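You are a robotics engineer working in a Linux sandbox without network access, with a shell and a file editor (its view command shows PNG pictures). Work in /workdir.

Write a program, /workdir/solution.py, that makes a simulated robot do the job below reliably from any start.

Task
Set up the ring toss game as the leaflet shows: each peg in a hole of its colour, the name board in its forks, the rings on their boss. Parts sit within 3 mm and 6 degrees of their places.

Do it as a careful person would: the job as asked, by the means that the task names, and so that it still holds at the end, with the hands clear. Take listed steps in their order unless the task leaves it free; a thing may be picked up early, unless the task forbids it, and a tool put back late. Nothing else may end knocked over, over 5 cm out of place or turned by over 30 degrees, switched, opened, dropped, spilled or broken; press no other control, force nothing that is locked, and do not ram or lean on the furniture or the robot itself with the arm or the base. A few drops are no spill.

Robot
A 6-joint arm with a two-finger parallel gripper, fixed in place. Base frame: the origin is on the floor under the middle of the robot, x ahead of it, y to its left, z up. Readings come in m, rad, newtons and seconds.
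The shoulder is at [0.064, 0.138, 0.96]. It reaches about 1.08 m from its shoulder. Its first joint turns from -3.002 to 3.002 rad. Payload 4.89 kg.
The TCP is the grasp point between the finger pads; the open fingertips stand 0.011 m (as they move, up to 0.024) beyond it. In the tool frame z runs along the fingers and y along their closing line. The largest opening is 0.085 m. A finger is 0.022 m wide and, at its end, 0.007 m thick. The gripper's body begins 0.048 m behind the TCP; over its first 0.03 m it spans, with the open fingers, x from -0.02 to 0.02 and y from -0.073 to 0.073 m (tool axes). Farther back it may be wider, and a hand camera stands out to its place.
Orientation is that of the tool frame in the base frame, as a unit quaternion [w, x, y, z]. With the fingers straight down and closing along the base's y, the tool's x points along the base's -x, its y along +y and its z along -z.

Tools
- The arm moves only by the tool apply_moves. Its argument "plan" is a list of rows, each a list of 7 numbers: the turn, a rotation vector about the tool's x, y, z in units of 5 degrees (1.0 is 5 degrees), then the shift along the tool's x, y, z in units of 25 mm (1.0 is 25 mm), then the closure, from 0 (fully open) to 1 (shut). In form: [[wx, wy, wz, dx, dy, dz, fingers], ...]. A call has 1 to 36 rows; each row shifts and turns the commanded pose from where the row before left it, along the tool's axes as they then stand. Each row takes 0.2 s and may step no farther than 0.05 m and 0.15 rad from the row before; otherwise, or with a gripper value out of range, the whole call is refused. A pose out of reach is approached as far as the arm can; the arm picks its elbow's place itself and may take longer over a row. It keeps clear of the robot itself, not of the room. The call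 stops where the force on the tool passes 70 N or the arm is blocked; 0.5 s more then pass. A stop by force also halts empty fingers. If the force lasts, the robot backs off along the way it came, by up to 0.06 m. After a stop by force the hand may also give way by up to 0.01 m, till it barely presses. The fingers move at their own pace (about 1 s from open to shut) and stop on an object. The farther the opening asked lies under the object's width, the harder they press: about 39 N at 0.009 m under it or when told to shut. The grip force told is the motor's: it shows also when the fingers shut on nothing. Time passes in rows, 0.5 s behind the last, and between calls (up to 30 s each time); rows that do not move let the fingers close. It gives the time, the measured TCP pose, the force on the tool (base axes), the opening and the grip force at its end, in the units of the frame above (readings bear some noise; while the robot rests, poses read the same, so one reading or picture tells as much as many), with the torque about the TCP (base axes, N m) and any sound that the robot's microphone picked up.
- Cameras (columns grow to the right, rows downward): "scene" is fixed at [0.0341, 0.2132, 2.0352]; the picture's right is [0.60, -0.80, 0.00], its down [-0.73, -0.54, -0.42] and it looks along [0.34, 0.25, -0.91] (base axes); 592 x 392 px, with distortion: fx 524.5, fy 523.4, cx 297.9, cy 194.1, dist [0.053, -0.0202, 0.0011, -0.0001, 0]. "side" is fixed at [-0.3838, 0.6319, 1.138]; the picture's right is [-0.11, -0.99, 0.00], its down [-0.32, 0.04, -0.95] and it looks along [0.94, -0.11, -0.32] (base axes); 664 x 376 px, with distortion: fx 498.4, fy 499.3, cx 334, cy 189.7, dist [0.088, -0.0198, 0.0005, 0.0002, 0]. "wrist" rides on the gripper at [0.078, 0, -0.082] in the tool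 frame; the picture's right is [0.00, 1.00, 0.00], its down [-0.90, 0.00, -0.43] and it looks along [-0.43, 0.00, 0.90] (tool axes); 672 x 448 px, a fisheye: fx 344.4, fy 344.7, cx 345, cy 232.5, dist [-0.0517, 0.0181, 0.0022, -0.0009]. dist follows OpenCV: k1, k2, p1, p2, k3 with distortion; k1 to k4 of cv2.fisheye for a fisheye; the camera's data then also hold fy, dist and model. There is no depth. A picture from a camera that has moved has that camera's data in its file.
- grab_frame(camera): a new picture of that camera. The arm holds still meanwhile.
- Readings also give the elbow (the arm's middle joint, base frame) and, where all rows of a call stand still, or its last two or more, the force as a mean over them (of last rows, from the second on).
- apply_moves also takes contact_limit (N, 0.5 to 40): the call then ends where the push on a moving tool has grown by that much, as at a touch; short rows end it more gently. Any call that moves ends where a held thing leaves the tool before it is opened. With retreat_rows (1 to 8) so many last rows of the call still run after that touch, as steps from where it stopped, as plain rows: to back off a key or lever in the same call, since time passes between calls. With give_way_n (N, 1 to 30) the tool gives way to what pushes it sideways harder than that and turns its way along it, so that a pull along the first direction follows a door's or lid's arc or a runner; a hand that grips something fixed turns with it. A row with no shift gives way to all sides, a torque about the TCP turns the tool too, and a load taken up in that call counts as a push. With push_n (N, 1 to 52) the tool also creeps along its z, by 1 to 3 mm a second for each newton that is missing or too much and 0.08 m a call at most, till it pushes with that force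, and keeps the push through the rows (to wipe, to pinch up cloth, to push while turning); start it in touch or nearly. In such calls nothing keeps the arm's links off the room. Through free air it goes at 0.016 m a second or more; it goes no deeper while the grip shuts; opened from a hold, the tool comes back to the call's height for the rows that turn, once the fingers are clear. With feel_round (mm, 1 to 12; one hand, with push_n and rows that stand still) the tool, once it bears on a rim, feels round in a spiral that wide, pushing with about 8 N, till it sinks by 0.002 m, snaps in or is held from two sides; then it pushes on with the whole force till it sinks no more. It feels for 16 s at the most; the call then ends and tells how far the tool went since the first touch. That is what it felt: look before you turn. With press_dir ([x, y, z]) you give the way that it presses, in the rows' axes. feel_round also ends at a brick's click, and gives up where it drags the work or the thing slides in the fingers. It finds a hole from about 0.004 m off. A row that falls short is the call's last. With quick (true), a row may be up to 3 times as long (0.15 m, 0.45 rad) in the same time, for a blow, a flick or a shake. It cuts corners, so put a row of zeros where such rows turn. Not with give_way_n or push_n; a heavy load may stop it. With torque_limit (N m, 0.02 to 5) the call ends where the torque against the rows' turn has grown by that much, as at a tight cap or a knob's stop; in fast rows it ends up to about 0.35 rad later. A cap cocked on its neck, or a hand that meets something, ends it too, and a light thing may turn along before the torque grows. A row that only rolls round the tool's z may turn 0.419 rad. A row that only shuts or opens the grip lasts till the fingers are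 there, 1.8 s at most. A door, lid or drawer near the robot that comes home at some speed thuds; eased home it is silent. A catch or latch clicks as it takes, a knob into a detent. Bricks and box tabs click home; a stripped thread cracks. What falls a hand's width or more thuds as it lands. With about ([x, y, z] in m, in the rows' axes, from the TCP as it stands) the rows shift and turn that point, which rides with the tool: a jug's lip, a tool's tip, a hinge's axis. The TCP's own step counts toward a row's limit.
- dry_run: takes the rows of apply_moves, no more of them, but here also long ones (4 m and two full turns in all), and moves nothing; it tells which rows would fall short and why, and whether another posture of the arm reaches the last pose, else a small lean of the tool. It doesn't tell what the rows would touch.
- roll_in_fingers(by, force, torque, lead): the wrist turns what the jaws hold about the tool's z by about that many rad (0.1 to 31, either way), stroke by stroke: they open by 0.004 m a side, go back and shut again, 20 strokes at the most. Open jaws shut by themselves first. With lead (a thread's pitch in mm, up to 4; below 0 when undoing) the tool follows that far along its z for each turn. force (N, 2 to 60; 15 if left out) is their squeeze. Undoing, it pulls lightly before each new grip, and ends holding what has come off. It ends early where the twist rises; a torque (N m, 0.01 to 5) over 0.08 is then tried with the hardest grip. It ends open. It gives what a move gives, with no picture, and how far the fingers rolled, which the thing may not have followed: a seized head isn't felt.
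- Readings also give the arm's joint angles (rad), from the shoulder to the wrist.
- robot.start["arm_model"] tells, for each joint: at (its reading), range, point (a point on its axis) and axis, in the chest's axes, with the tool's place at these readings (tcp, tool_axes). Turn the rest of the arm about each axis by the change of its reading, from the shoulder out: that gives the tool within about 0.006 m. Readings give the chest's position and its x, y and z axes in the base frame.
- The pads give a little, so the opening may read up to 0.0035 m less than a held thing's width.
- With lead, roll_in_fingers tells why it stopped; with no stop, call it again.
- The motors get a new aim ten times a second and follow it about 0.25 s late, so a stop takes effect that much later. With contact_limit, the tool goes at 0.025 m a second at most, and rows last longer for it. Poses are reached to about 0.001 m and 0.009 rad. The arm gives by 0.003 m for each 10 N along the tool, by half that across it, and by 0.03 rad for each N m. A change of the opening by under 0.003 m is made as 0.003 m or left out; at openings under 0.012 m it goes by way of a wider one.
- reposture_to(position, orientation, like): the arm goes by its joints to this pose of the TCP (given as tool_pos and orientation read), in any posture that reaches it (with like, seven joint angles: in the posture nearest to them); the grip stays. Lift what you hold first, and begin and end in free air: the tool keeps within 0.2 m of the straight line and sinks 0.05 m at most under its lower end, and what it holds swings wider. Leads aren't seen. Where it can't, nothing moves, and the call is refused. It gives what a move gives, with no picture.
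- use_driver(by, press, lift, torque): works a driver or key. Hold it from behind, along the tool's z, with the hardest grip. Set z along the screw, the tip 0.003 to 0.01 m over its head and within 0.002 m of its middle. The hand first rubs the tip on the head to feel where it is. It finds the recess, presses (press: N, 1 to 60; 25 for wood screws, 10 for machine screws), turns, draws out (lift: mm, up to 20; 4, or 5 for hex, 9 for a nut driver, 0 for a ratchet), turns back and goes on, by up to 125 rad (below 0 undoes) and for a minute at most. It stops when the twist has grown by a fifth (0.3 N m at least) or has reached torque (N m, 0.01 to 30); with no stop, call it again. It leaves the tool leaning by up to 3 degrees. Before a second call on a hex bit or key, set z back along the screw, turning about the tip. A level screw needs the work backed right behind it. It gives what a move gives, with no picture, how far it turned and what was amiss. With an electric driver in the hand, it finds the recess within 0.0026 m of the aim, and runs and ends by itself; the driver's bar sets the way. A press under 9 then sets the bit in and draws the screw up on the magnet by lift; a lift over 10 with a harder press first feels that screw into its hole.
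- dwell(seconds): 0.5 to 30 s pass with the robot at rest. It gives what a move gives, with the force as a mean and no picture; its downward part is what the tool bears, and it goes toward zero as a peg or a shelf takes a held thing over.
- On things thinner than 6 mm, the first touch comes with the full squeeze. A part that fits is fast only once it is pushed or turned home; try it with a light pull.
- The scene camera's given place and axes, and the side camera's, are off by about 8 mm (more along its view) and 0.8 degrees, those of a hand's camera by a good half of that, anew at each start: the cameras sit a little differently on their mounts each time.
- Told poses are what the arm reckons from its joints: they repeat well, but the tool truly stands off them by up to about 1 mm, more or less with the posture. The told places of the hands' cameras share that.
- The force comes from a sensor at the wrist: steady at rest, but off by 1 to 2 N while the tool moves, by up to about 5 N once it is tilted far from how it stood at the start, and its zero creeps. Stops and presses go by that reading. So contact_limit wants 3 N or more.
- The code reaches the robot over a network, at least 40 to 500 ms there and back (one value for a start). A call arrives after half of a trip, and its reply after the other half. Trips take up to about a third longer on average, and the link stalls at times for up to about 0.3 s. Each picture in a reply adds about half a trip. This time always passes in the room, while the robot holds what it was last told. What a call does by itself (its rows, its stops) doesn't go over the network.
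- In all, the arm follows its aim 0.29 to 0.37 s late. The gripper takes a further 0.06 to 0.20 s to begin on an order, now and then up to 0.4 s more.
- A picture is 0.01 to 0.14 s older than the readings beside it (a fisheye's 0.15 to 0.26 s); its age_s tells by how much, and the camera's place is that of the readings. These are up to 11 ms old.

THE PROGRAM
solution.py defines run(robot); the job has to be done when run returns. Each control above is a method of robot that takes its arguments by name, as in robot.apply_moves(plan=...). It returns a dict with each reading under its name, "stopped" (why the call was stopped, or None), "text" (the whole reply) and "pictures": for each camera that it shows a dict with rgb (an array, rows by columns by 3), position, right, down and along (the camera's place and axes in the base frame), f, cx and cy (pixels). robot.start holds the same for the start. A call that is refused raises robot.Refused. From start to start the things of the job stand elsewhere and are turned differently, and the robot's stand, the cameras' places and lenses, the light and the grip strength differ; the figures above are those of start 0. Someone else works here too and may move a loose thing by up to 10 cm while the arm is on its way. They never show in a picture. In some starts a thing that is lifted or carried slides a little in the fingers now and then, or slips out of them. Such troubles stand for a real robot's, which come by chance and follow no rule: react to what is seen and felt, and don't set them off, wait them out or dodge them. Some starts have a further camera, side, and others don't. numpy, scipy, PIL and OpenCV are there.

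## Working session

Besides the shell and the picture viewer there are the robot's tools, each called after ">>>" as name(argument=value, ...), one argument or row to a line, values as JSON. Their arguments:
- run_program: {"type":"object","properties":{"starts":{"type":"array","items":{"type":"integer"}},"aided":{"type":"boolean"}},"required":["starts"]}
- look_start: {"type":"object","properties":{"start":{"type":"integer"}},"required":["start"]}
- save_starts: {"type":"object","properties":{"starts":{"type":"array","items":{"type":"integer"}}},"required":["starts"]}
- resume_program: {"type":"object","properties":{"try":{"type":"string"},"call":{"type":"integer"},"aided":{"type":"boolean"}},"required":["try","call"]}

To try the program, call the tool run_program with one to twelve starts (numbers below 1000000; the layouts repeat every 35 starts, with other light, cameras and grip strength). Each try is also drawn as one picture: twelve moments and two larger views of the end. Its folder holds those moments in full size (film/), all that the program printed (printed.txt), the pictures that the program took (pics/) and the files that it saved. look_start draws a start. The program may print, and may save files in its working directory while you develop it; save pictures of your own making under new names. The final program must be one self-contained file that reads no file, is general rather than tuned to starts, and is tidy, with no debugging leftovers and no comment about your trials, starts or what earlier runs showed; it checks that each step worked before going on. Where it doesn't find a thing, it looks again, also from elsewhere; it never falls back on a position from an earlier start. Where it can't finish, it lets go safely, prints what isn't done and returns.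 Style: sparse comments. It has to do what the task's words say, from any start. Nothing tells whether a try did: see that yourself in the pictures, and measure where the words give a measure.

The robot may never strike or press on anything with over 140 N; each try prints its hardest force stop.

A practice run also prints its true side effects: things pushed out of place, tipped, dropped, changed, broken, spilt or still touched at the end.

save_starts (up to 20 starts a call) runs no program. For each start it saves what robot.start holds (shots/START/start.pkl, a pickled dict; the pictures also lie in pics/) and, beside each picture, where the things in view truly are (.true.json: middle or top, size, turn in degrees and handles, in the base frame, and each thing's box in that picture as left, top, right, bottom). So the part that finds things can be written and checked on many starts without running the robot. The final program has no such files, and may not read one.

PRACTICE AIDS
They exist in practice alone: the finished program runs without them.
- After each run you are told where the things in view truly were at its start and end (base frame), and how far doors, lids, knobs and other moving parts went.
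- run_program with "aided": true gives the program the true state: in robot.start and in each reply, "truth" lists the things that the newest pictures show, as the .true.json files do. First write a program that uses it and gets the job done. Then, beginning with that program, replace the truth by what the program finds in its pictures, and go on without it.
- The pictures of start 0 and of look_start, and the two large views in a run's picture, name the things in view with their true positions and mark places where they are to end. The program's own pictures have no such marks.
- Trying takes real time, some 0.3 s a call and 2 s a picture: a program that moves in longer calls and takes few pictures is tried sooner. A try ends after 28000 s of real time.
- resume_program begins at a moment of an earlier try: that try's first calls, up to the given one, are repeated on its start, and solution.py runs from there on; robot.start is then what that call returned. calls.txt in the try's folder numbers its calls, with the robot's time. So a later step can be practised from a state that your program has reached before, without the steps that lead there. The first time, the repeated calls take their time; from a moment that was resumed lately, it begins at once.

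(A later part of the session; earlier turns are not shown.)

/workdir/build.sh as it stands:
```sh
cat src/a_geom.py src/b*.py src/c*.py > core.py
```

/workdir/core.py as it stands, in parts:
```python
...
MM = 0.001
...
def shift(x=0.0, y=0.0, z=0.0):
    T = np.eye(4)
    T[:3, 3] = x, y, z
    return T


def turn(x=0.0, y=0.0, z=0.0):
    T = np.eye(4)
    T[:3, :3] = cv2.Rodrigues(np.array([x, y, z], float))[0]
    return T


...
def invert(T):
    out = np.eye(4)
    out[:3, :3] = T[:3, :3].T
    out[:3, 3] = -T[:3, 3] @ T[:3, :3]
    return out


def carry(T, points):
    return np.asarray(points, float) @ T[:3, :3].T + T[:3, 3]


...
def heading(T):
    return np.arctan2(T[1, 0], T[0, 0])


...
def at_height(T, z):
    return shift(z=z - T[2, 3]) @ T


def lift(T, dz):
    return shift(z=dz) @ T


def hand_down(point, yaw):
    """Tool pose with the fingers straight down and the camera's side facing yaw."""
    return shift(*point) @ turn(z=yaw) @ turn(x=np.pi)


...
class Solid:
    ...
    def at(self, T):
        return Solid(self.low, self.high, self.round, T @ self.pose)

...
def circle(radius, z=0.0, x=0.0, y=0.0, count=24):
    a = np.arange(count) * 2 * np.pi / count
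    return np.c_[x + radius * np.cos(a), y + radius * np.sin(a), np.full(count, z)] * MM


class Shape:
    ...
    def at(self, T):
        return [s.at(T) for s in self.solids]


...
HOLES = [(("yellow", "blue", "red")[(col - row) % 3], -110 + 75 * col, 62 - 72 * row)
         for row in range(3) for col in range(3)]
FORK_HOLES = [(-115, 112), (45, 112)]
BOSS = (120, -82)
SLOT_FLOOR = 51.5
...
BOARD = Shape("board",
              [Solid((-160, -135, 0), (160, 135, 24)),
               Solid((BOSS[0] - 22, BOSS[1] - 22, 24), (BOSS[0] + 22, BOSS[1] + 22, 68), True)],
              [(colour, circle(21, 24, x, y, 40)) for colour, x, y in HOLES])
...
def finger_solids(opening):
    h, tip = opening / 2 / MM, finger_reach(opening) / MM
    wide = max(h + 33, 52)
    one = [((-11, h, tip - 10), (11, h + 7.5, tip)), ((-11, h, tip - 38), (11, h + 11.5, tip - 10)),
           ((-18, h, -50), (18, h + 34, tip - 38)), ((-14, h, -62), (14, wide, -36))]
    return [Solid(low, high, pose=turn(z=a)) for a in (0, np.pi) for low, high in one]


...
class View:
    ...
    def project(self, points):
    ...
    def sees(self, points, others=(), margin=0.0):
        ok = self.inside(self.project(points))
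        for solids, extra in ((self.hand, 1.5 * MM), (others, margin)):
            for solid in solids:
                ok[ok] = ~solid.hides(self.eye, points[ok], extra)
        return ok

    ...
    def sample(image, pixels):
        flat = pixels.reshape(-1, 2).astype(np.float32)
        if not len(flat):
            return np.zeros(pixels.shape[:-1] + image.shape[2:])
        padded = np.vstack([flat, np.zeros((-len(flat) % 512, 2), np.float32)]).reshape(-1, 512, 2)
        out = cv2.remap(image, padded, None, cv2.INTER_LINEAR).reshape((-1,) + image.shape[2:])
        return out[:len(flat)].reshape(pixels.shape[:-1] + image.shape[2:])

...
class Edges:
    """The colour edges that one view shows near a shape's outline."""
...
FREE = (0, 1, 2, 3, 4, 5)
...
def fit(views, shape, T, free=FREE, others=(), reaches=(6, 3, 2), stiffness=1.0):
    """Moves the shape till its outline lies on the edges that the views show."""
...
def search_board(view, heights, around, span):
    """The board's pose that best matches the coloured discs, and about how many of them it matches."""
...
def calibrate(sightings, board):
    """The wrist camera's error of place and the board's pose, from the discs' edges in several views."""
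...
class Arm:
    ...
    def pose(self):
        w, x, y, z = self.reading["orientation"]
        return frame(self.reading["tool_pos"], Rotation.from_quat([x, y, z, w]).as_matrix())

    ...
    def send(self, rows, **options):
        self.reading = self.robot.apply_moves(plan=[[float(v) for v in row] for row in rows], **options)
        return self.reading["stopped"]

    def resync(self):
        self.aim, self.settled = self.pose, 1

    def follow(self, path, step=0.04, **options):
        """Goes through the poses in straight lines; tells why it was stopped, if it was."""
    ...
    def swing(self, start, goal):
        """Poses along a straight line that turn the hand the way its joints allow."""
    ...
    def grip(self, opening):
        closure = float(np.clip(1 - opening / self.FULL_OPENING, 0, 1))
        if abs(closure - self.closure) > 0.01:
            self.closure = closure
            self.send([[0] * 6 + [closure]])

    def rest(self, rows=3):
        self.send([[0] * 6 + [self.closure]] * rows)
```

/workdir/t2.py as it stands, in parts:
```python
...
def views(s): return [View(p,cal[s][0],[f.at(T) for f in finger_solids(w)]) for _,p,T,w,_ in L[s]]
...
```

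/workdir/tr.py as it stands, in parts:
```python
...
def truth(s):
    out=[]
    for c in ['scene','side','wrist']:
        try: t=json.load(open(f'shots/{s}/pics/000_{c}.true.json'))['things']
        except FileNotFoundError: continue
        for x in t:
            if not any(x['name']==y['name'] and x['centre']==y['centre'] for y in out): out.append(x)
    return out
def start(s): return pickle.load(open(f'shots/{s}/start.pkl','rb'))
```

```bash
cd /workdir; cat src/c_arm.py; cat t2.py; cat e4.py; cat viz.py; cat ds.py; cat tr.py
```

```text
# ---------------------------------------------------------------- arm

class Trouble(Exception):
    pass


class Kinematics:
    def __init__(self, start):
        model = start["arm_model"]
        self.joints = [i for i, axis in enumerate(model["axis"]) if np.any(axis)]
        chest = frame(start["chest position"], np.array(start["chest axes"]).T)
        self.rest = np.array(model["at"])[self.joints]
        self.range = np.array(model["range"])[self.joints]
        self.points = carry(chest, np.array(model["point"])[self.joints])
        self.axes = unit(np.array(model["axis"])[self.joints] @ chest[:3, :3].T)
        self.tool = chest @ frame(model["tcp"], np.array(model["tool_axes"]).T)

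    def forward(self, q):
        T, points, axes = np.eye(4), [], []
        for point, axis, angle in zip(self.points, self.axes, q - self.rest):
            points.append(carry(T, point))
            axes.append(T[:3, :3] @ axis)
            T = T @ shift(*point) @ turn(*axis * angle) @ shift(*-point)
        return T @ self.tool, np.array(points), np.array(axes)

    def solve(self, goal):
        """Joint angles for a tool pose in the starting posture, or None."""
        q = self.rest.copy()
        here, there = self.tool[:2, 3] - self.points[0, :2], goal[:2, 3] - self.points[0, :2]
        q[0] += np.angle(complex(*there) / complex(*here))
        T = self.forward(q)[0]
        M = T[:3, :3].T @ goal[:3, :3]
        q[5] += np.arctan2(M[1, 0] - M[0, 1], M[0, 0] + M[1, 1])
        for _ in range(25):
            T, points, axes = self.forward(q)
            error = np.r_[goal[:3, 3] - T[:3, 3], rotvec(goal @ invert(T))]
            if np.linalg.norm(error) < 2e-4:
                q[5] = (q[5] + np.pi) % (2 * np.pi) - np.pi
                margin = np.minimum(q - self.range[:, 0], self.range[:, 1] - q)
                fine = margin.min() > 0.16 and margin[2] > 0.3 and np.sin(q[4]) > 0.35
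                return q if fine else None
            J = np.vstack([np.cross(axes, T[:3, 3] - points).T, axes.T])
            step = np.linalg.solve(J.T @ J + 1e-4 * np.eye(6), J.T @ error)
            q += step * min(1.0, 0.5 / np.abs(step).max())
        return None

    def spheres(self, q):
        """Centres of the spheres that cover the forearm and the wrist."""
        T, p, axes = self.forward(q)
        hub = carry(T, [0, 0, -0.242])
        knee = hub + axes[4] * ((p[3] - hub) @ axes[4])
        t = np.linspace(0, 1, 5)[:, None]
        links = [(p[2], p[3]), (p[3], knee), (knee, hub), (hub, p[5])]
        return np.vstack([a + t * (b - a) for a, b in links])


class Arm:
    FULL_OPENING = 0.0855

    def __init__(self, robot):
        self.robot = robot
        self.reading = robot.start
        self.model = Kinematics(robot.start)
        self.closure = float(np.clip(1 - self.width / self.FULL_OPENING, 0, 1))
        self.aim = self.pose
        self.settled = 1

    @property
    def pose(self):
        w, x, y, z = self.reading["orientation"]
        return frame(self.reading["tool_pos"], Rotation.from_quat([x, y, z, w]).as_matrix())

    @property
    def width(self):
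        return self.reading["gripper_width"]

    @property
    def force(self):
        return np.array(self.reading.get("mean force", self.reading["wrist_force"]))

    def send(self, rows, **options):
        self.reading = self.robot.apply_moves(plan=[[float(v) for v in row] for row in rows], **options)
        return self.reading["stopped"]

    def resync(self):
        self.aim, self.settled = self.pose, 1

    def follow(self, path, step=0.04, **options):
        """Goes through the poses in straight lines; tells why it was stopped, if it was."""
        rows, T = [], self.aim
        for goal in path:
            spin = rotvec(invert(T) @ goal)
            count = int(max(distance(T, goal) / step, np.linalg.norm(spin) / min(0.13, 6 * step))) + 1
            move = (goal[:3, 3] - T[:3, 3]) / count
            for i in range(count):
                axes = (T @ turn(*spin * i / count))[:3, :3]
                rows.append([*np.degrees(spin / count) / 5, *(move @ axes) / 0.025, self.closure])
            T = goal
        rows += [[0] * 6 + [self.closure]] * 2
        for first in range(0, len(rows), 36):
            stopped = self.send(rows[first:first + 36], **options)
            if stopped:
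                self.resync()
                return stopped
        # Rows count from the commanded pose, which is never told; it is the mean of where the tool ends up.
        error = invert(T) @ self.pose
        if distance(T, self.pose) > 2.5 * MM or np.linalg.norm(rotvec(error)) > 0.025:
            self.resync()
        else:
            self.settled += 1
            gain = max(1 / self.settled, 0.15)
            self.aim = T @ shift(*gain * error[:3, 3]) @ turn(*gain * rotvec(error))
        return None

    def swing(self, start, goal):
        """Poses along a straight line that turn the hand the way its joints allow."""
        a, b = self.model.solve(start), self.model.solve(goal)
        if a is None:
            a = np.array(self.reading["joint angles"])[self.model.joints]
        if b is None:
            raise Trouble("a place is out of reach")
        count = int(np.abs(b - a).max() / 0.45) + 1
        path = []
        for t in np.arange(1, count) / count:
            axes = self.model.forward(a + t * (b - a))[0][:3, :3]
            path.append(frame(start[:3, 3] + t * (goal[:3, 3] - start[:3, 3]), axes))
        return path + [goal]

    def grip(self, opening):
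        closure = float(np.clip(1 - opening / self.FULL_OPENING, 0, 1))
        if abs(closure - self.closure) > 0.01:
            self.closure = closure
            self.send([[0] * 6 + [closure]])

    def rest(self, rows=3):
        self.send([[0] * 6 + [self.closure]] * rows)


from core import *; from ds import *; import time, pickle, sys
np.set_printoptions(precision=1,suppress=True,linewidth=150)
L=logs(); cal=pickle.load(open('cal.pkl','rb'))
def views(s): return [View(p,cal[s][0],[f.at(T) for f in finger_solids(w)]) for _,p,T,w,_ in L[s]]
def tru(s):
    o=[]
    for e in L[s]:
        for x in e[4]:
            if not any(x['name']==y['name'] and x['centre']==y['centre'] for y in o): o.append(x)
    return o
if __name__=='__main__':
  for s in L:
    V=views(s); B=cal[s][1]; TT=tru(s); print('start',s)
    for sh,name,n,vs in [(PEGS['blue'],'blue',3,V[6:10]),(PEGS['yellow'],'yellow',3,V[6:10]),(PEGS['red'],'red',3,V[6:10]),(FORK,'green',2,V[10:]),(RING,'orange',3,V[10:])]:
        t=time.time(); oth=BOARD.at(B); F=find(vs,sh,B[2,3],oth,B,n); o=''
        for T in F:
            c=carry(T,[0,0,getattr(sh,'length',0.012)/2]); x=min([x for x in TT if name in x['name']],key=lambda x:np.linalg.norm(c-x['centre']))
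            o+=' %s t%d/%d q%.2f'%((c-x['centre'])*1000,round(np.degrees(lean(T))),x['tilt'],quality(vs,sh,T,oth))
            if lean(T)>0.6 and sh is not RING:
                U=refine(vs,sh,flipped(sh,T),oth); o+=' (dq%.2f dt%.2f)'%(quality(vs,sh,T,oth,0.6)-quality(vs,sh,U,oth,0.6),tenon_evidence(vs,T,oth)-tenon_evidence(vs,U,oth))
            if sh is FORK: 
                U=refine(vs,sh,T@turn(z=np.pi/2),oth); o+=' yaw%.0f(dq%.2f ds%.2f)'%((np.degrees(heading(T))-x['yaw']+90)%180-90,quality(vs,sh,T,oth,0.6)-quality(vs,sh,U,oth,0.6),slot_evidence(vs,T,oth)-slot_evidence(vs,U,oth))
        print(' ',name[:3],len(F),'%.0fs'%(time.time()-t),o)
import pickle
def view_pose(target, azimuth, slant, dist, above=0.2):
    ray=np.array([-np.sin(slant)*np.cos(azimuth),-np.sin(slant)*np.sin(azimuth),-np.cos(slant)])
    return hand_down(target-dist*ray,azimuth)@turn(y=0.445-above-slant)@shift(-0.078,0,0.082)
def run(robot):
    A=Arm(robot); log=[]
    T=robot.start['truth']
    b=[x for x in T if x['name']=='ring toss board'][0]
    a=np.radians(b['yaw']); B=shift(*b['centre'][:2],0.72)@turn(z=a); f=a-np.pi/2
    def look(tag,xyz,az,sl,d):
        for k in (1,0.75,0.5,0.25):
            G=view_pose(carry(B,xyz),f+az*k,sl,d)
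            if A.model.solve(G) is not None: break
        s=A.follow(A.swing(A.aim,G))
        r=robot.grab_frame(camera='wrist'); log.append((tag,r['pictures']['wrist'],A.pose,A.width,r['truth']))
        if s or k<1 or distance(G,A.pose)>0.002: print(tag,k,s,round(distance(G,A.pose),4))
    c=(-0.035,-0.01,0.024)
    for az,sl,d in [(0,0.25,0.33),(1.5,0.3,0.25),(0.5,0.7,0.26),(0,-0.25,0.24),(-0.5,0.7,0.26),(-1.5,0.3,0.25)]: look('board',c,az,sl,d)
    for az,sl,d,y in [(-1.3,0.4,0.3,0.04),(0,0.45,0.33,0.08),(0,0.1,0.3,0.0),(1.3,0.4,0.3,0.04)]: look('rack',(-0.28,y,0.03),az,sl,d)
    for az,sl,d,y in [(-1.3,0.4,0.3,0.04),(0,0.45,0.33,0.08),(0,0.1,0.3,0.0),(1.3,0.4,0.3,0.04)]: look('tray',(0.28,y,0.03),az,sl,d)
    pickle.dump(log,open('log.pkl','wb'))
from core import *
def crop(v,P,half=45,k=4,shape=None,T=None,others=(),paint=None,reach=3):
    c=np.rint(v.project(np.array(P))).astype(int); 
    src=v.rgb[...,::-1] if paint is None else np.dstack([v.map('paint',paint)*255]*3)
    M=np.array([[k,0,-(c[0]-half)*k],[0,k,-(c[1]-half)*k]],float)
    im=cv2.warpAffine(np.clip(src,0,255).astype(np.uint8),M,(2*half*k,2*half*k),flags=cv2.INTER_CUBIC)
    f=lambda uv:tuple(int(x) for x in np.rint((uv-c+half)*k))
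    if T is not None:
        p,n,_=outline(v,shape,T,3); W=carry(T,p); ok=v.sees(W,others)
        for uv,o in zip(v.project(W),ok): cv2.circle(im,f(uv),1,(255,255,255) if o else (0,0,0),-1)
        for uv in Edges(v,shape,T,reach,others).pixels: cv2.circle(im,f(uv),1,(255,0,255),-1)
    return im
def classes(v):
    o=v.rgb[...,::-1]*0.35
    for c,b in dict(red=(0,0,255),orange=(0,140,255),yellow=(0,255,255),green=(0,255,0),blue=(255,60,0)).items():
        a=v.map('paint',c)[...,None]; o=o*(1-a)+a*np.array(b)
    return o.astype(np.uint8)
import pickle, glob
def logs(run='006'):
    return {int(f.split('start')[1].split('/')[0]):pickle.load(open(f,'rb')) for f in sorted(glob.glob(f'runs/{run}_start*/log.pkl'))}
import json, pickle, numpy as np
def truth(s):
    out=[]
    for c in ['scene','side','wrist']:
        try: t=json.load(open(f'shots/{s}/pics/000_{c}.true.json'))['things']
        except FileNotFoundError: continue
        for x in t:
            if not any(x['name']==y['name'] and x['centre']==y['centre'] for y in out): out.append(x)
    return out
def start(s): return pickle.load(open(f'shots/{s}/start.pkl','rb'))
```

View /workdir/start0/pics/000_scene.png

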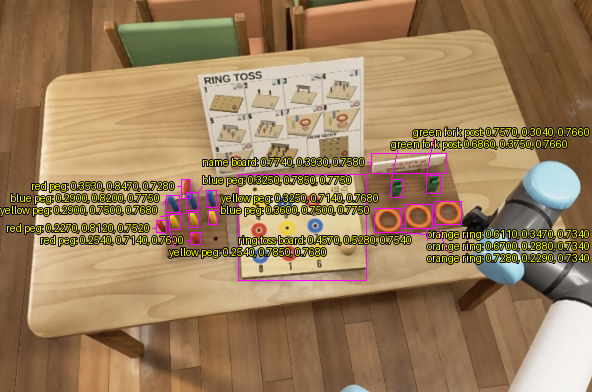

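```bash
cd /workdir; python3 -c "
from tr import *
for x in truth(0): print(x)
s=start(0); print(s.keys())
"; ls runs; ls runs/006_start1 runs/006_start1/pics | head -50
```

```text
{'name': 'ring toss board', 'centre': [0.457, 0.528, 0.754], 'size': [0.32, 0.27, 0.068], 'yaw': -48.0, 'tilt': 0, 'foot_top_z': [0.72, 0.788], 'box': [238, 174, 366, 280]}
{'name': 'yellow peg', 'centre': [0.325, 0.714, 0.768], 'size': [0.016, 0.016, 0.079], 'yaw': -45.0, 'tilt': 0, 'foot_top_z': [0.728, 0.807], 'box': [208, 210, 217, 224]}
{'name': 'blue peg', 'centre': [0.36, 0.75, 0.775], 'size': [0.016, 0.016, 0.094], 'yaw': -45.0, 'tilt': 0, 'foot_top_z': [0.728, 0.822], 'box': [206, 190, 216, 207]}
{'name': 'red peg', 'centre': [0.353, 0.847, 0.728], 'size': [0.016, 0.016, 0.064], 'yaw': 122.0, 'tilt': 90, 'foot_top_z': [0.718, 0.738], 'box': [181, 179, 190, 198]}
{'name': 'red peg', 'centre': [0.254, 0.714, 0.76], 'size': [0.016, 0.016, 0.064], 'yaw': -45.0, 'tilt': 0, 'foot_top_z': [0.728, 0.792], 'box': [190, 232, 200, 244]}
{'name': 'yellow peg', 'centre': [0.29, 0.75, 0.768], 'size': [0.016, 0.016, 0.079], 'yaw': -45.0, 'tilt': 0, 'foot_top_z': [0.728, 0.807], 'box': [189, 212, 198, 227]}
{'name': 'blue peg', 'centre': [0.325, 0.785, 0.775], 'size': [0.016, 0.016, 0.094], 'yaw': -45.0, 'tilt': 0, 'foot_top_z': [0.728, 0.822], 'box': [186, 192, 198, 210]}
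{'name': 'blue peg', 'centre': [0.29, 0.82, 0.775], 'size': [0.016, 0.016, 0.094], 'yaw': -45.0, 'tilt': 0, 'foot_top_z': [0.728, 0.822], 'box': [166, 195, 179, 212]}
{'name': 'red peg', 'centre': [0.227, 0.812, 0.752], 'size': [0.016, 0.016, 0.064], 'yaw': -125.0, 'tilt': 0, 'foot_top_z': [0.72, 0.784], 'box': [156, 220, 166, 232]}
{'name': 'yellow peg', 'centre': [0.254, 0.785, 0.768], 'size': [0.016, 0.016, 0.079], 'yaw': -45.0, 'tilt': 0, 'foot_top_z': [0.728, 0.807], 'box': [169, 214, 180, 229]}
{'name': 'green fork post', 'centre': [0.686, 0.375, 0.766], 'size': [0.02, 0.022, 0.075], 'yaw': -45.0, 'tilt': 0, 'foot_top_z': [0.728, 0.803], 'box': [391, 179, 403, 197]}
{'name': 'green fork post', 'centre': [0.757, 0.304, 0.766], 'size': [0.02, 0.022, 0.075], 'yaw': -45.0, 'tilt': 0, 'foot_top_z': [0.728, 0.803], 'box': [426, 175, 440, 193]}
{'name': 'name board', 'centre': [0.774, 0.393, 0.758], 'size': [0.2, 0.008, 0.06], 'yaw': -45.0, 'tilt': 0, 'foot_top_z': [0.728, 0.788], 'box': [371, 153, 446, 173]}
{'name': 'orange ring', 'centre': [0.611, 0.347, 0.734], 'size': [0.071, 0.068, 0.012], 'yaw': -45.0, 'tilt': 0, 'foot_top_z': [0.728, 0.74], 'box': [374, 208, 401, 232]}
{'name': 'orange ring', 'centre': [0.67, 0.288, 0.734], 'size': [0.071, 0.068, 0.012], 'yaw': -45.0, 'tilt': 0, 'foot_top_z': [0.728, 0.74], 'box': [405, 204, 432, 228]}
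{'name': 'orange ring', 'centre': [0.728, 0.229, 0.734], 'size': [0.071, 0.068, 0.012], 'yaw': -45.0, 'tilt': 0, 'foot_top_z': [0.728, 0.74], 'box': [435, 201, 461, 224]}
dict_keys(['stopped', 'text', 'time_s', 'tool_pos', 'orientation', 'wrist_force', 'wrist_torque', 'gripper_width', 'finger_force', 'joint angles', 'elbow', 'chest position', 'chest axes', 'pictures', 'arm_model'])
003_start0
004_start0
005_start0
006_start1
006_start11
006_start21
006_start22
006_start27
006_start31
006_start34
006_start8
runs/006_start1:
calls.txt
film
film.png
log.pkl
pics
printed.txt
solution.py

runs/006_start1/pics:
000_scene.json
000_scene.png
000_side.json
000_side.png
000_wrist.json
000_wrist.png
002_wrist.json
002_wrist.png
005_wrist.json
005_wrist.png
007_wrist.json
007_wrist.png
010_wrist.json
010_wrist.png
012_wrist.json
012_wrist.png
015_wrist.json
015_wrist.png
017_wrist.json
017_wrist.png
020_wrist.json
020_wrist.png
022_wrist.json
022_wrist.png
025_wrist.json
025_wrist.png
028_wrist.json
028_wrist.png
030_wrist.json
030_wrist.png
033_wrist.json
033_wrist.png
035_wrist.json
035_wrist.png
```

```bash
cd /workdir; cat > t4.py <<'E'
from t2 import *; from viz import *; from mont import mont
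ims=[]
for s in (1,8,21,27,31,34):
    V=views(s)
    for i in (7,11):
        ims.append(np.clip(V[i].rgb[...,::-1],0,255).astype(np.uint8))
rows=[np.hstack(ims[i:i+3]) for i in range(0,12,3)]
cv2.imwrite('v/a.png',cv2.resize(np.vstack(rows),None,fx=0.85,fy=0.85,interpolation=cv2.INTER_AREA))
E
sh build.sh; python3 t4.py
```

```text
(no output)
```

View /workdir/v/a.png

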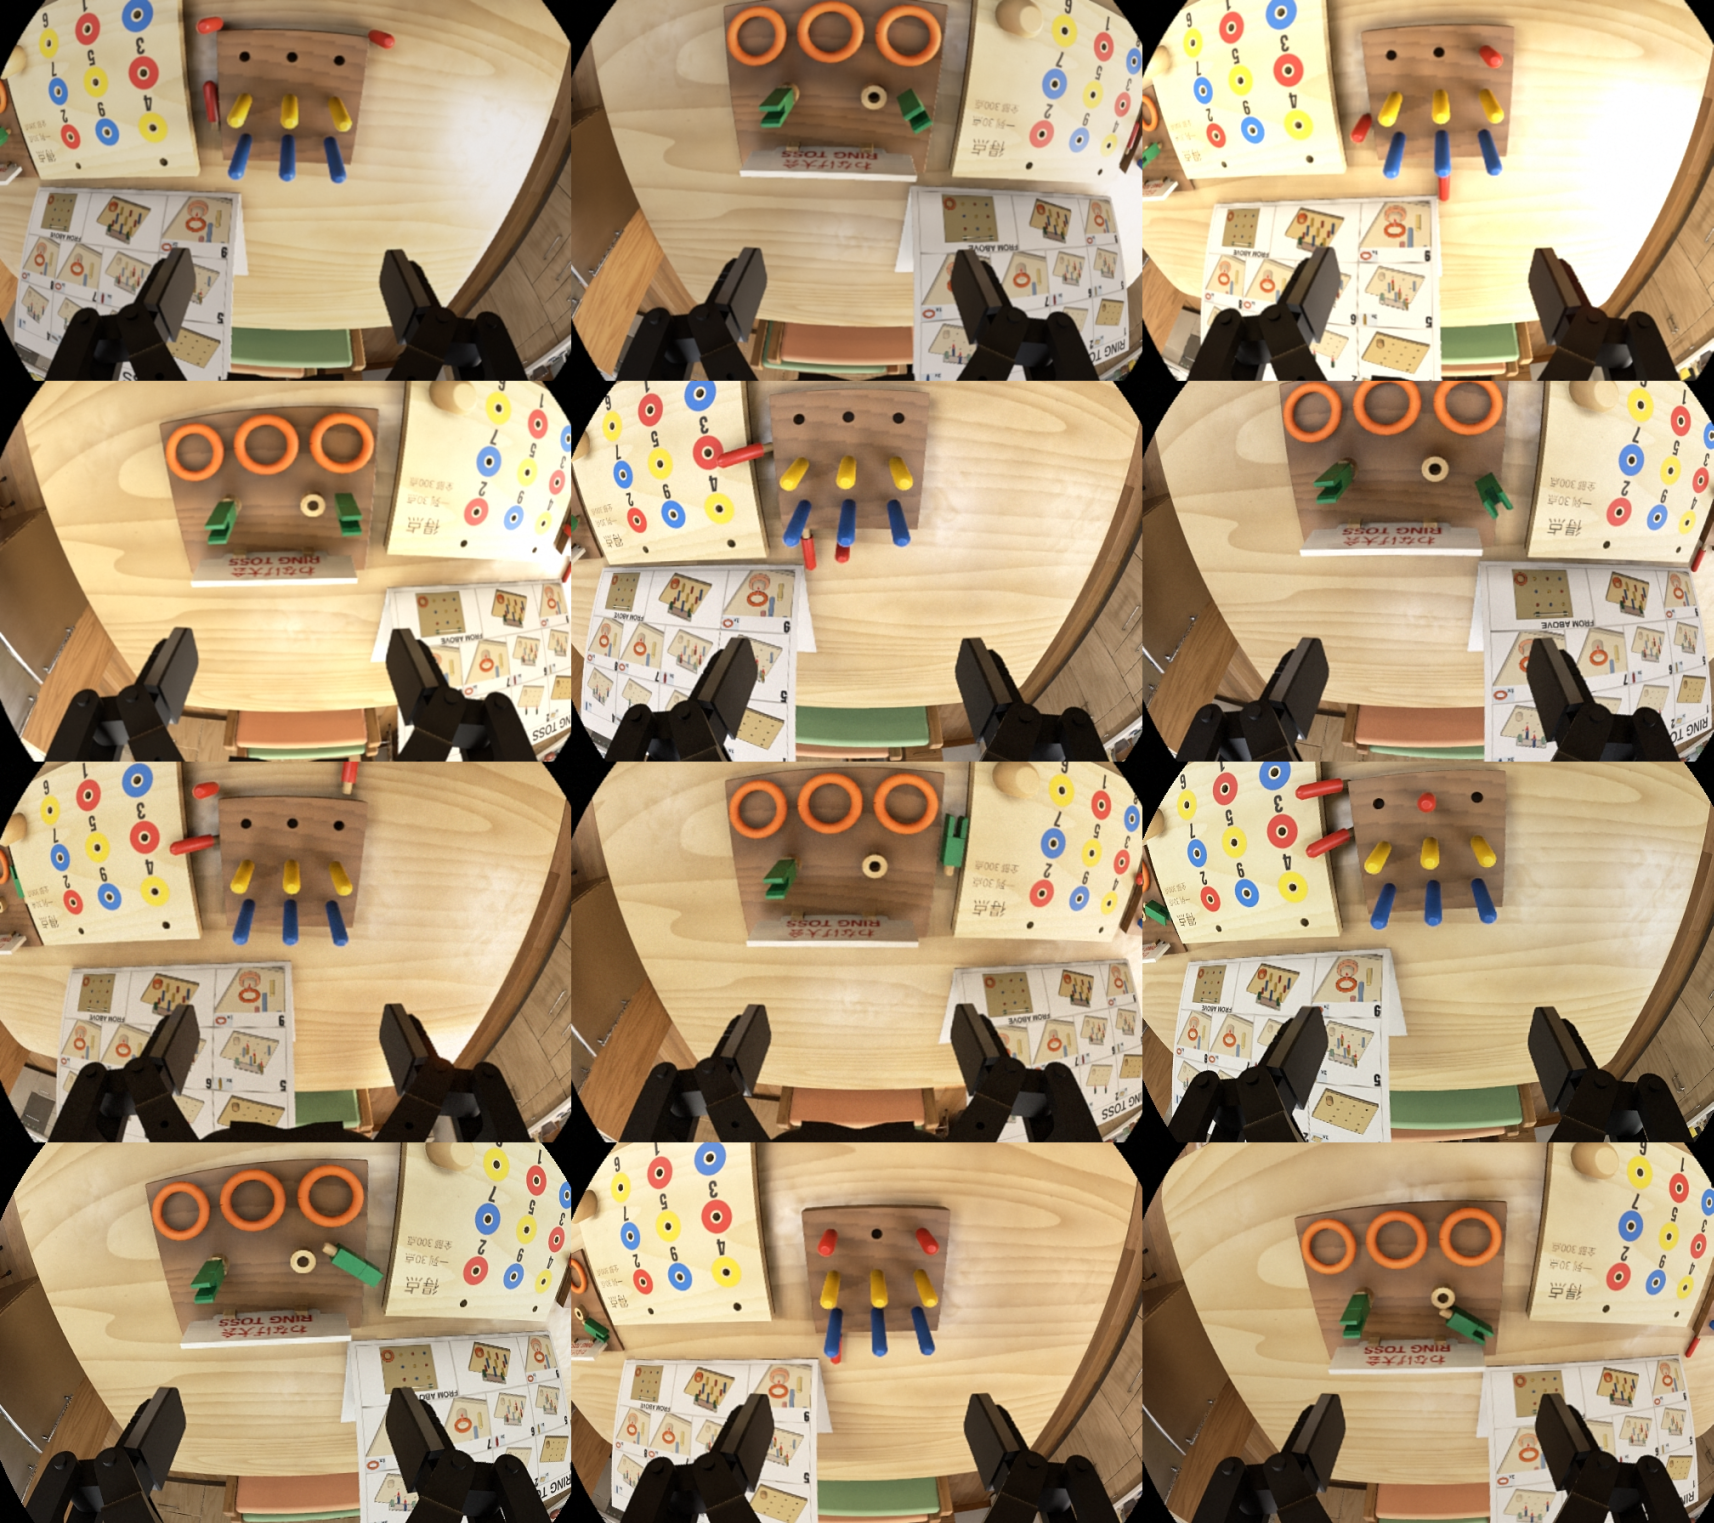

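```bash
cd /workdir; cat > t5.py <<'E'
from t2 import *
def ortho(v,T,cx,cy,z,half=30,res=0.25):
    a=np.arange(-half,half,res)
    g=np.stack(np.meshgrid(cx+a,cy-a,[z]),-1)[:,:,0]*MM
    return v.sample(v.rgb,v.project(carry(T,g))),a
ims=[]
for s in (1,21,27,31):
    V=views(s); B=cal[s][1]; row=[]
    for (x,y) in FORK_HOLES+[(-35,-10),(40,62)]:
        o=[]
        for v in V[:6]:
            if not v.sees(carry(B,[(x*MM,y*MM,0.024)]))[0]: continue
            im,a=ortho(v,B,x,y,24,9); g=im.mean(2); lo,hi=np.percentile(g,[5,70]); 
            if (x,y) not in FORK_HOLES: hi=g.max()*0.8
            m=g<(lo+hi)/2; m&=np.hypot(*np.meshgrid(a,a))<7
            yy,xx=np.nonzero(m); o.append((a[xx].mean(),-a[yy].mean(),2*np.sqrt(m.sum()/np.pi)*0.25))
        print(s,x,y,np.round(np.mean(o,0),2).tolist(),np.round(np.std(o,0),2).tolist(),len(o))
    for v in V[:6]:
        im,a=ortho(v,B,*BOSS,68,35); im=np.clip(im[...,::-1],0,255).astype(np.uint8).copy()
        cv2.circle(im,(140,140),60,(255,0,255),1); row.append(im)
    ims.append(np.hstack(row))
cv2.imwrite('v/a.png',np.vstack(ims))
E
python3 t5.py
```

```text
1 -115 112 [-0.05, -0.05, 11.16] [0.23, 0.23, 0.32] 5
1 45 112 [-0.22, 0.07, 11.09] [0.08, 0.39, 0.34] 5
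1 -35 -10 [-0.12, 0.0, 9.02] [0.21, 0.22, 0.24] 6
1 40 62 [-0.23, -0.03, 8.81] [0.17, 0.24, 0.39] 6
21 -115 112 [0.1, -0.07, 11.69] [0.37, 0.28, 0.22] 5
21 45 112 [0.09, 0.05, 11.74] [0.13, 0.33, 0.32] 6
21 -35 -10 [-0.06, -0.03, 9.51] [0.23, 0.14, 0.15] 6
21 40 62 [-0.03, -0.03, 9.28] [0.14, 0.15, 0.41] 6
27 -115 112 [-0.05, -0.03, 11.4] [0.26, 0.21, 0.36] 5
27 45 112 [-0.11, 0.02, 11.24] [0.11, 0.22, 0.43] 5
27 -35 -10 [-0.05, -0.01, 9.22] [0.17, 0.21, 0.12] 6
27 40 62 [-0.1, 0.0, 9.03] [0.15, 0.2, 0.37] 6
31 -115 112 [-0.07, -0.13, 11.88] [0.16, 0.12, 0.32] 5
31 45 112 [-0.07, -0.08, 11.88] [0.28, 0.21, 0.34] 6
31 -35 -10 [-0.03, -0.04, 9.76] [0.15, 0.16, 0.21] 6
31 40 62 [-0.07, -0.05, 9.68] [0.14, 0.16, 0.29] 6
```

View /workdir/v/a.png

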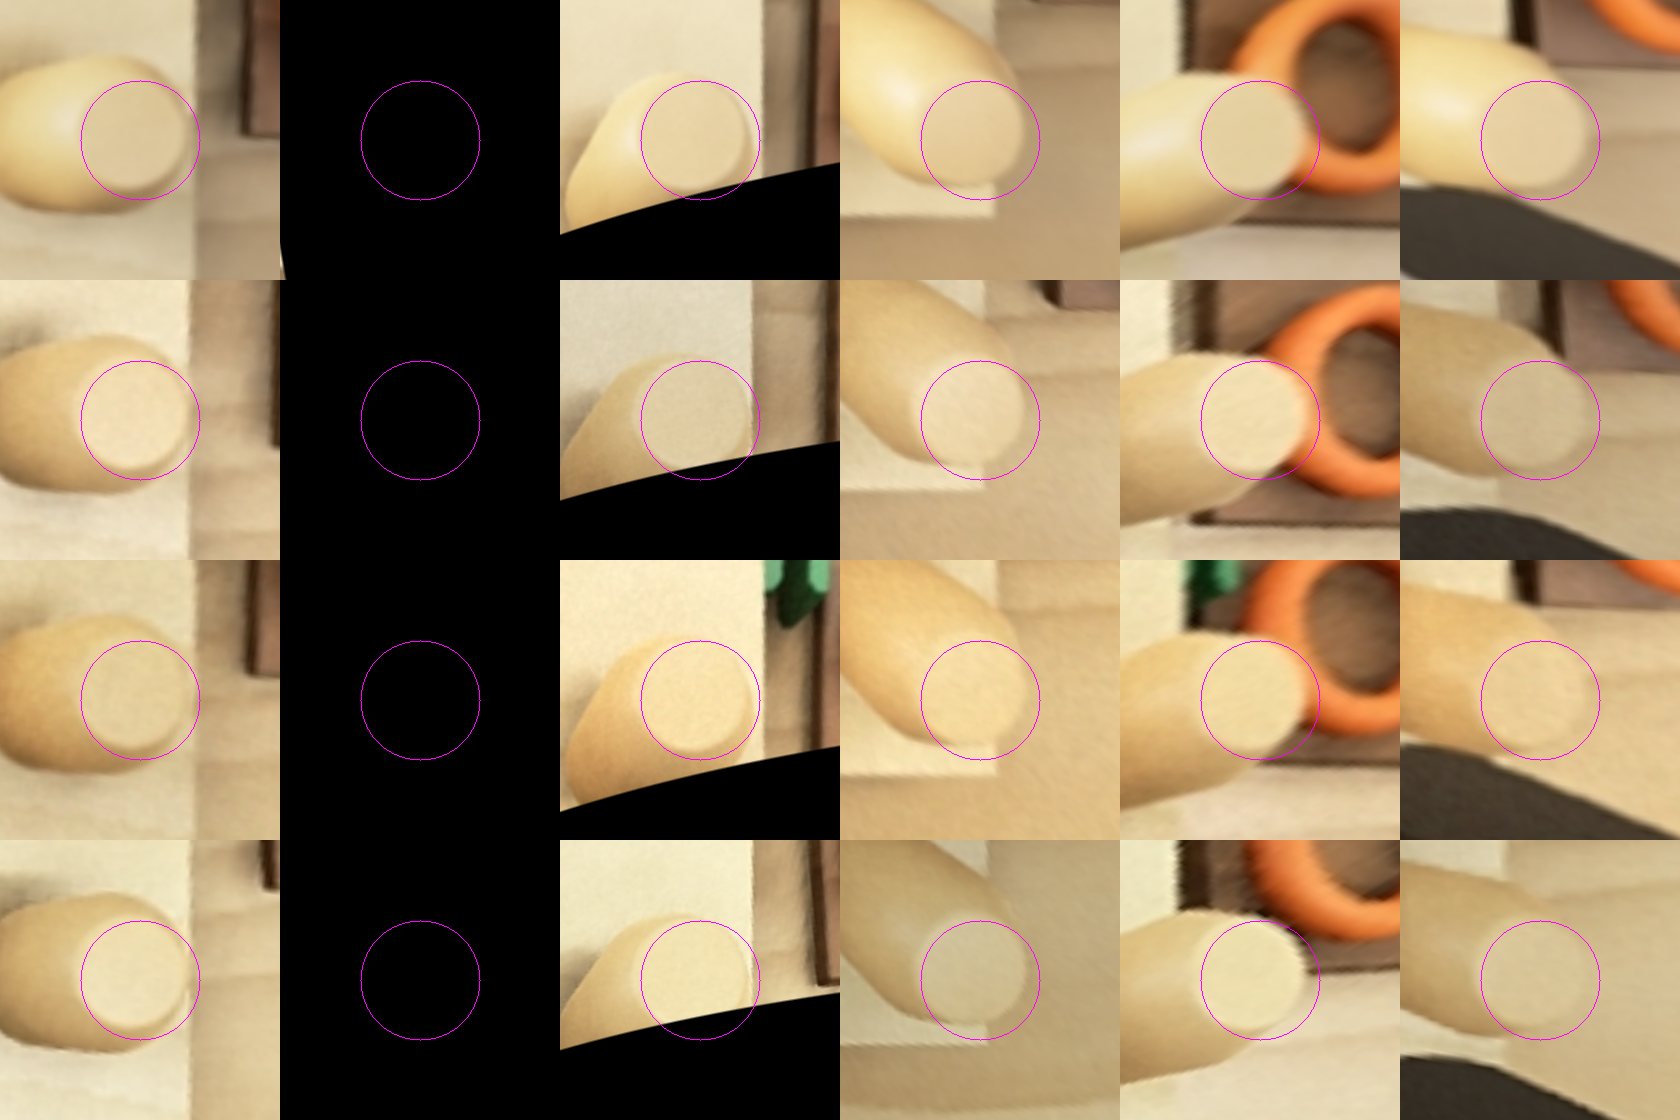

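```bash
cd /workdir; sed -i 's/BOSS = (120, -82)/BOSS = (118, -80)/' src/b1_model.py; sh build.sh
cat > e5.py <<'E'
import pickle
np.set_printoptions(precision=1,suppress=True,linewidth=150)
def view_pose(target, azimuth, slant, dist, above=0.2):
    ray=np.array([-np.sin(slant)*np.cos(azimuth),-np.sin(slant)*np.sin(azimuth),-np.cos(slant)])
    return hand_down(target-dist*ray,azimuth)@turn(y=0.445-above-slant)@shift(-0.078,0,0.082)
def run(robot):
    A=Arm(robot); log=[]; seen={}
    T0=robot.start['truth']
    b=[x for x in T0 if x['name']=='ring toss board'][0]
    a=np.radians(b['yaw']); B=shift(*b['centre'][:2],0.72)@turn(z=a); f=a-np.pi/2
    def shot(tag):
        r=robot.grab_frame(camera='wrist'); log.append((tag,r['pictures']['wrist'],A.pose,A.width,r['truth']))
        return View(r['pictures']['wrist'],None,[s.at(A.pose) for s in finger_solids(A.width)])
    def go(G): 
        s=A.follow(A.swing(A.aim,G))
        if s: print('stopped',s)
    S=[]
    for az,sl,d in [(0,0.25,0.33),(1.5,0.3,0.25),(0.5,0.7,0.26),(0,-0.25,0.24),(-0.5,0.7,0.26),(-1.5,0.3,0.25)]:
        go(view_pose(carry(B,(-0.035,-0.01,0.024)),f+az,sl,d)); v=shot('board')
        sc,P=search_board(v,[0.72],B[:2,3],0.1); P=fit([v],BOARD,P,FREE,(),(10,5,2),0.01); S.append(Edges(v,BOARD,P,2))
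    mount,B,err=calibrate(S,B); print('board',B[:3,3]*1000,np.degrees(heading(B)),err); f=heading(B)-np.pi/2
    pickle.dump((mount,B),open('cal.pkl','wb'))
    def things(n): return sorted([x for x in T0 if x['name']==n],key=lambda x:carry(invert(B),x['centre'])[0])
    def pick(P,yaw,opening):
        G=hand_down(P,yaw); go(at_height(A.aim,0.95)); A.grip(opening); go(at_height(G,0.95)); A.follow([lift(G,0.05)]); 
        s=A.follow([G],0.005,contact_limit=6); A.grip(0); print('pick',s,round(A.width*1000,1),A.reading['finger_force'])
        A.follow([lift(G,0.03)],0.005); A.follow([at_height(G,0.95)]); shot('held')
    def probe(G,steps,opening):
        go(at_height(G,0.95)); A.follow([lift(G,steps[0]*MM+0.01)],0.015); A.follow([lift(G,steps[0]*MM)],0.004); A.rest(); F0=A.force; shot('over')
        for h in steps[1:]:
            aim=A.aim; L=lift(G,h*MM); d=(L[:3,3]-aim[:3,3])@aim[:3,:3]/0.025
            s=A.send([[0,0,0,*d,1]]+[[0]*6+[1]]*3); A.aim=shift(*(L[:3,3]-aim[:3,3]))@aim
            F=A.force-F0; print('  h',h,'at',(A.pose[:3,3]-G[:3,3])@B[:3,:3]*1000,'F',F@B[:3,:3],s or '')
            if F[2]>22: break
        shot('in'); A.grip(opening); A.resync(); A.follow([lift(A.aim,0.04)],0.01); A.follow([at_height(A.aim,0.95)])
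        t=shot('after'); print('  true',[(x['name'][:5],carry(invert(B),x['centre'])*1000,x['tilt'],x['yaw']) for x in log[-1][4] if np.linalg.norm(np.array(x['centre'][:2])-G[:2,3])<0.02])
    steps=[20,15,13,12,11,9,6,3,1,0,-1,-2,-3,-4,-5,-6,-8]
    for x,(hx,hy),off in zip(things('green fork post'),FORK_HOLES,(0,1.0)):
        P=np.array(x['centre'])+[0,0,0.0225]; yaw=np.radians(x['yaw']); yaw=f+(yaw-f+np.pi/4)%(np.pi/2)-np.pi/4
        k=round((np.radians(x['yaw'])-yaw)/(np.pi/2))%2; print('fork',x['yaw'],k)
        pick(P,yaw,0.04); probe(hand_down(carry(B,[(hx+off)*MM,hy*MM,0.070]),f if k else f+np.pi/2),steps,0.04)
    x=things('name board')[0]; print('sign')
    pick(np.array(x['centre'])+[0,0,0.03],np.radians(x['yaw']),0.03); probe(hand_down(carry(B,[-35*MM,112*MM,0.1095]),f+np.pi/2),[32,27,25,23,20,15,13,11,9,5,2,0,-1,-2,-3,-4,-6],0.03)
    for x,(c,hx,hy),off in zip(things('blue peg'),[h for h in HOLES if h[0]=='blue'],(0,1.2,2.2)):
        print('blue',off); pick(np.array(x['centre'])+[0,0,0.037],f,0.034); probe(hand_down(carry(B,[(hx+off)*MM,hy*MM,0.094]),f),steps,0.034)
    for i,x in enumerate(things('orange ring')[:2]):
        print('ring'); pick(np.array(x['centre'])+[0,0,0.012],np.radians(x['yaw']),0.085); probe(hand_down(carry(B,[BOSS[0]*MM,BOSS[1]*MM,0.042+0.012*i]),f+np.pi/2),[55-12*i,30,20,10,5,2,0,-1,-2,-3,-4,-6],0.085)
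    pickle.dump(log,open('log.pkl','wb'))
E
cat core.py e5.py > solution.py
```

```text
(no output)
```

>>> run_program(
  starts=[1],
  aided=true,
)

```text
start 1: the program ran to its end; ended at 505 s after 260 calls; force stops 0; side effects: none; picture: runs/007_start1/film.png
truly, at the start (base frame, m): ring toss board middle [0.293, 0.568, 0.754], turned -43.0 degrees; yellow peg middle [0.148, 0.75, 0.768], turned -45.0 degrees; blue peg middle [0.184, 0.785, 0.775], turned -45.0 degrees; red peg middle [-0.007, 0.789, 0.752], turned -49.0 degrees; red peg middle [0.109, 0.664, 0.752], turned 104.0 degrees; yellow peg middle [0.113, 0.785, 0.768], turned -45.0 degrees; blue peg middle [0.148, 0.82, 0.775], turned -45.0 degrees; blue peg middle [0.113, 0.856, 0.775], turned -45.0 degrees; red peg middle [0.187, 0.729, 0.728], turned -40.0 degrees; yellow peg middle [0.078, 0.82, 0.768], turned -45.0 degrees; green fork post middle [0.481, 0.438, 0.765], turned 175.0 degrees; green fork post middle [0.58, 0.34, 0.766], turned -45.0 degrees; name board middle [0.597, 0.428, 0.758], turned -45.0 degrees; orange ring middle [0.434, 0.382, 0.734], turned -45.0 degrees; orange ring middle [0.493, 0.323, 0.734], turned -45.0 degrees; orange ring middle [0.551, 0.265, 0.734], turned -45.0 degrees
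truly, at the end (base frame, m): ring toss board middle [0.293, 0.568, 0.754], turned -43.0 degrees; yellow peg middle [0.148, 0.75, 0.768], turned -45.0 degrees; blue peg middle [0.157, 0.584, 0.777], turned -50.0 degrees; red peg middle [-0.007, 0.789, 0.752], turned -49.0 degrees; red peg middle [0.109, 0.664, 0.752], turned 104.0 degrees; yellow peg middle [0.113, 0.785, 0.768], turned -45.0 degrees; blue peg middle [0.315, 0.533, 0.777], turned -63.0 degrees; blue peg middle [0.31, 0.636, 0.777], turned -45.0 degrees; red peg middle [0.187, 0.729, 0.728], turned -40.0 degrees; yellow peg middle [0.078, 0.82, 0.768], turned -45.0 degrees; green fork post middle [0.287, 0.728, 0.767], turned 137.0 degrees; green fork post middle [0.403, 0.618, 0.767], turned -43.0 degrees; name board middle [0.597, 0.428, 0.758], turned -45.0 degrees; orange ring middle [0.325, 0.43, 0.75], turned -44.0 degrees; orange ring middle [0.322, 0.428, 0.762], turned -44.0 degrees; orange ring middle [0.551, 0.265, 0.734], turned -45.0 degrees

  h 0 at [-0.3  0.7  0.1] F [-1.6  1.6  0.1] 
  h -1 at [-0.3  1.  -0.7] F [-0.9  1.2 -0.2] 
  h -2 at [-0.   0.7 -0.7] F [-1.8  2.2  1.9] 
  h -3 at [-0.2  0.9 -0.7] F [-1.2  1.   4.4] 
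  h -4 at [-0.1  1.  -0.8] F [-0.9  0.4  6.6] 
  h -5 at [-0.1  0.8 -0.7] F [-1.7  0.7  8.4] 
  h -6 at [-0.2  1.1 -0.8] F [-1.   0.  10.9] 
  h -8 at [-0.1  1.  -0.8] F [-1.8  0.2 14.7] 
  true [('blue ', array([-35. ,  61.7,  56.9]), 0, -45.0)]
blue 1.2
pick None 15.9 37.3
  h 15 at [ 0.   0.3 15.4] F [ 0.4 -0.1 -0.9] 
  h 13 at [-0.1  0.3 13.6] F [ 0.  -0.2 -0.7] 
  h 12 at [-0.1  0.3 13.1] F [-0.2 -0.3  1.1] 
  h 11 at [-0.   0.4 13.1] F [-0.2 -0.8  4.4] 
  h 9 at [-0.1  0.5 13.1] F [-0.2 -1.3  6.8] 
  h 6 at [-0.3  1.3 13. ] F [-0.7 -2.1 15.3] 
  h 3 at [-0.5  1.1 13. ] F [-0.2 -1.8 20. ] 
  h 1 at [-0.1  2.2 12.7] F [-0.8 -1.5 23.8] 
  true [('blue ', array([ 40.4, -10.2,  56.9]), 0, -63.0)]
blue 2.2
pick None 15.9 38.0
  h 15 at [ 0.4 -0.4 15.1] F [-0.5  0.2 -0.2] 
  h 13 at [ 0.4 -0.4 13.1] F [-0.2  0.3  0.5] 
  h 12 at [ 0.3 -0.3 13.1] F [-0.1  0.2  2.4] 
  h 11 at [ 0.3 -0.2 13.1] F [ 0.1 -0.2  4.8] 
  h 9 at [ 0.2 -0.2 13.1] F [ 0.3 -1.1  9.4] 
  h 6 at [-0.   0.5 12.9] F [ 0.4 -1.9 16.1] 
  h 3 at [-0.4  1.6 12.9] F [-0.5 -1.7 22.3] 
  true [('blue ', array([-110.7,  -82.2,   56.9]), 0, -50.0)]
ring
pick None 67.7 37.3
  h 30 at [-0.1  0.1 29.9] F [ 1.1  0.9 -0.8] 
  h 20 at [-0.3  0.5 19.6] F [ 0.2  0.4 -1. ] 
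  h 10 at [-0.2  0.2  9.7] F [ 0.9  0.5 -0.5] 
  h 5 at [-0.3  0.4  4.6] F [ 0.2  0.8 -0. ] 
  h 2 at [-0.2  0.3  1.3] F [ 1.   0.4 -0. ] 
  h 0 at [-0.3  0.6  0.7] F [0.3 0.7 2.5] 
  h -1 at [-0.3  0.8  0.7] F [0.5 0.4 5.2] 
  h -2 at [-0.4  0.8  0.7] F [0.6 1.  7.2] 
  h -3 at [0.2 0.8 0.6] F [-0.4  0.4 10. ] 
  h -4 at [-0.3  1.2  0.6] F [ 0.8  0.2 12.2] 
  h -6 at [-0.3  1.1  0.5] F [ 0.8  0.2 17.4] 
  true [('orang', array([117.9, -77.2,  29.9]), 0, -44.0)]
ring
pick None 67.7 36.3
  h 30 at [-0.6 -0.3 30.1] F [ 0.1 -0.  -0.9] 
  h 20 at [-0.6 -0.1 19.5] F [-0.1  0.2 -0.1] 
  h 10 at [-0.6 -0.2  9.7] F [ 0.6 -0.3  0.1] 
  h 5 at [-0.4 -0.1  5. ] F [ 0.  -0.2 -0. ] 
  h 2 at [-0.4  0.1  4.9] F [ 0.  -2.   7.6] 
  h 0 at [-0.4  0.3  4.9] F [ 0.1 -3.6 12.9] 
  h -1 at [-0.4  0.3  4.9] F [ 0.  -4.4 15.7] 
  h -2 at [-0.4  0.4  4.8] F [ 0.  -5.  18.3] 
  h -3 at [-0.3  0.3  4.8] F [-1.9 -3.3 20.4] 
  h -4 at [-0.4  0.4  4.8] F [-0.  -6.3 23.5] 
  true [('orang', array([117.9, -77.2,  29.9]), 0, -44.0), ('orang', array([117.1, -80.7,  41.9]), 0, -44.0)]
```

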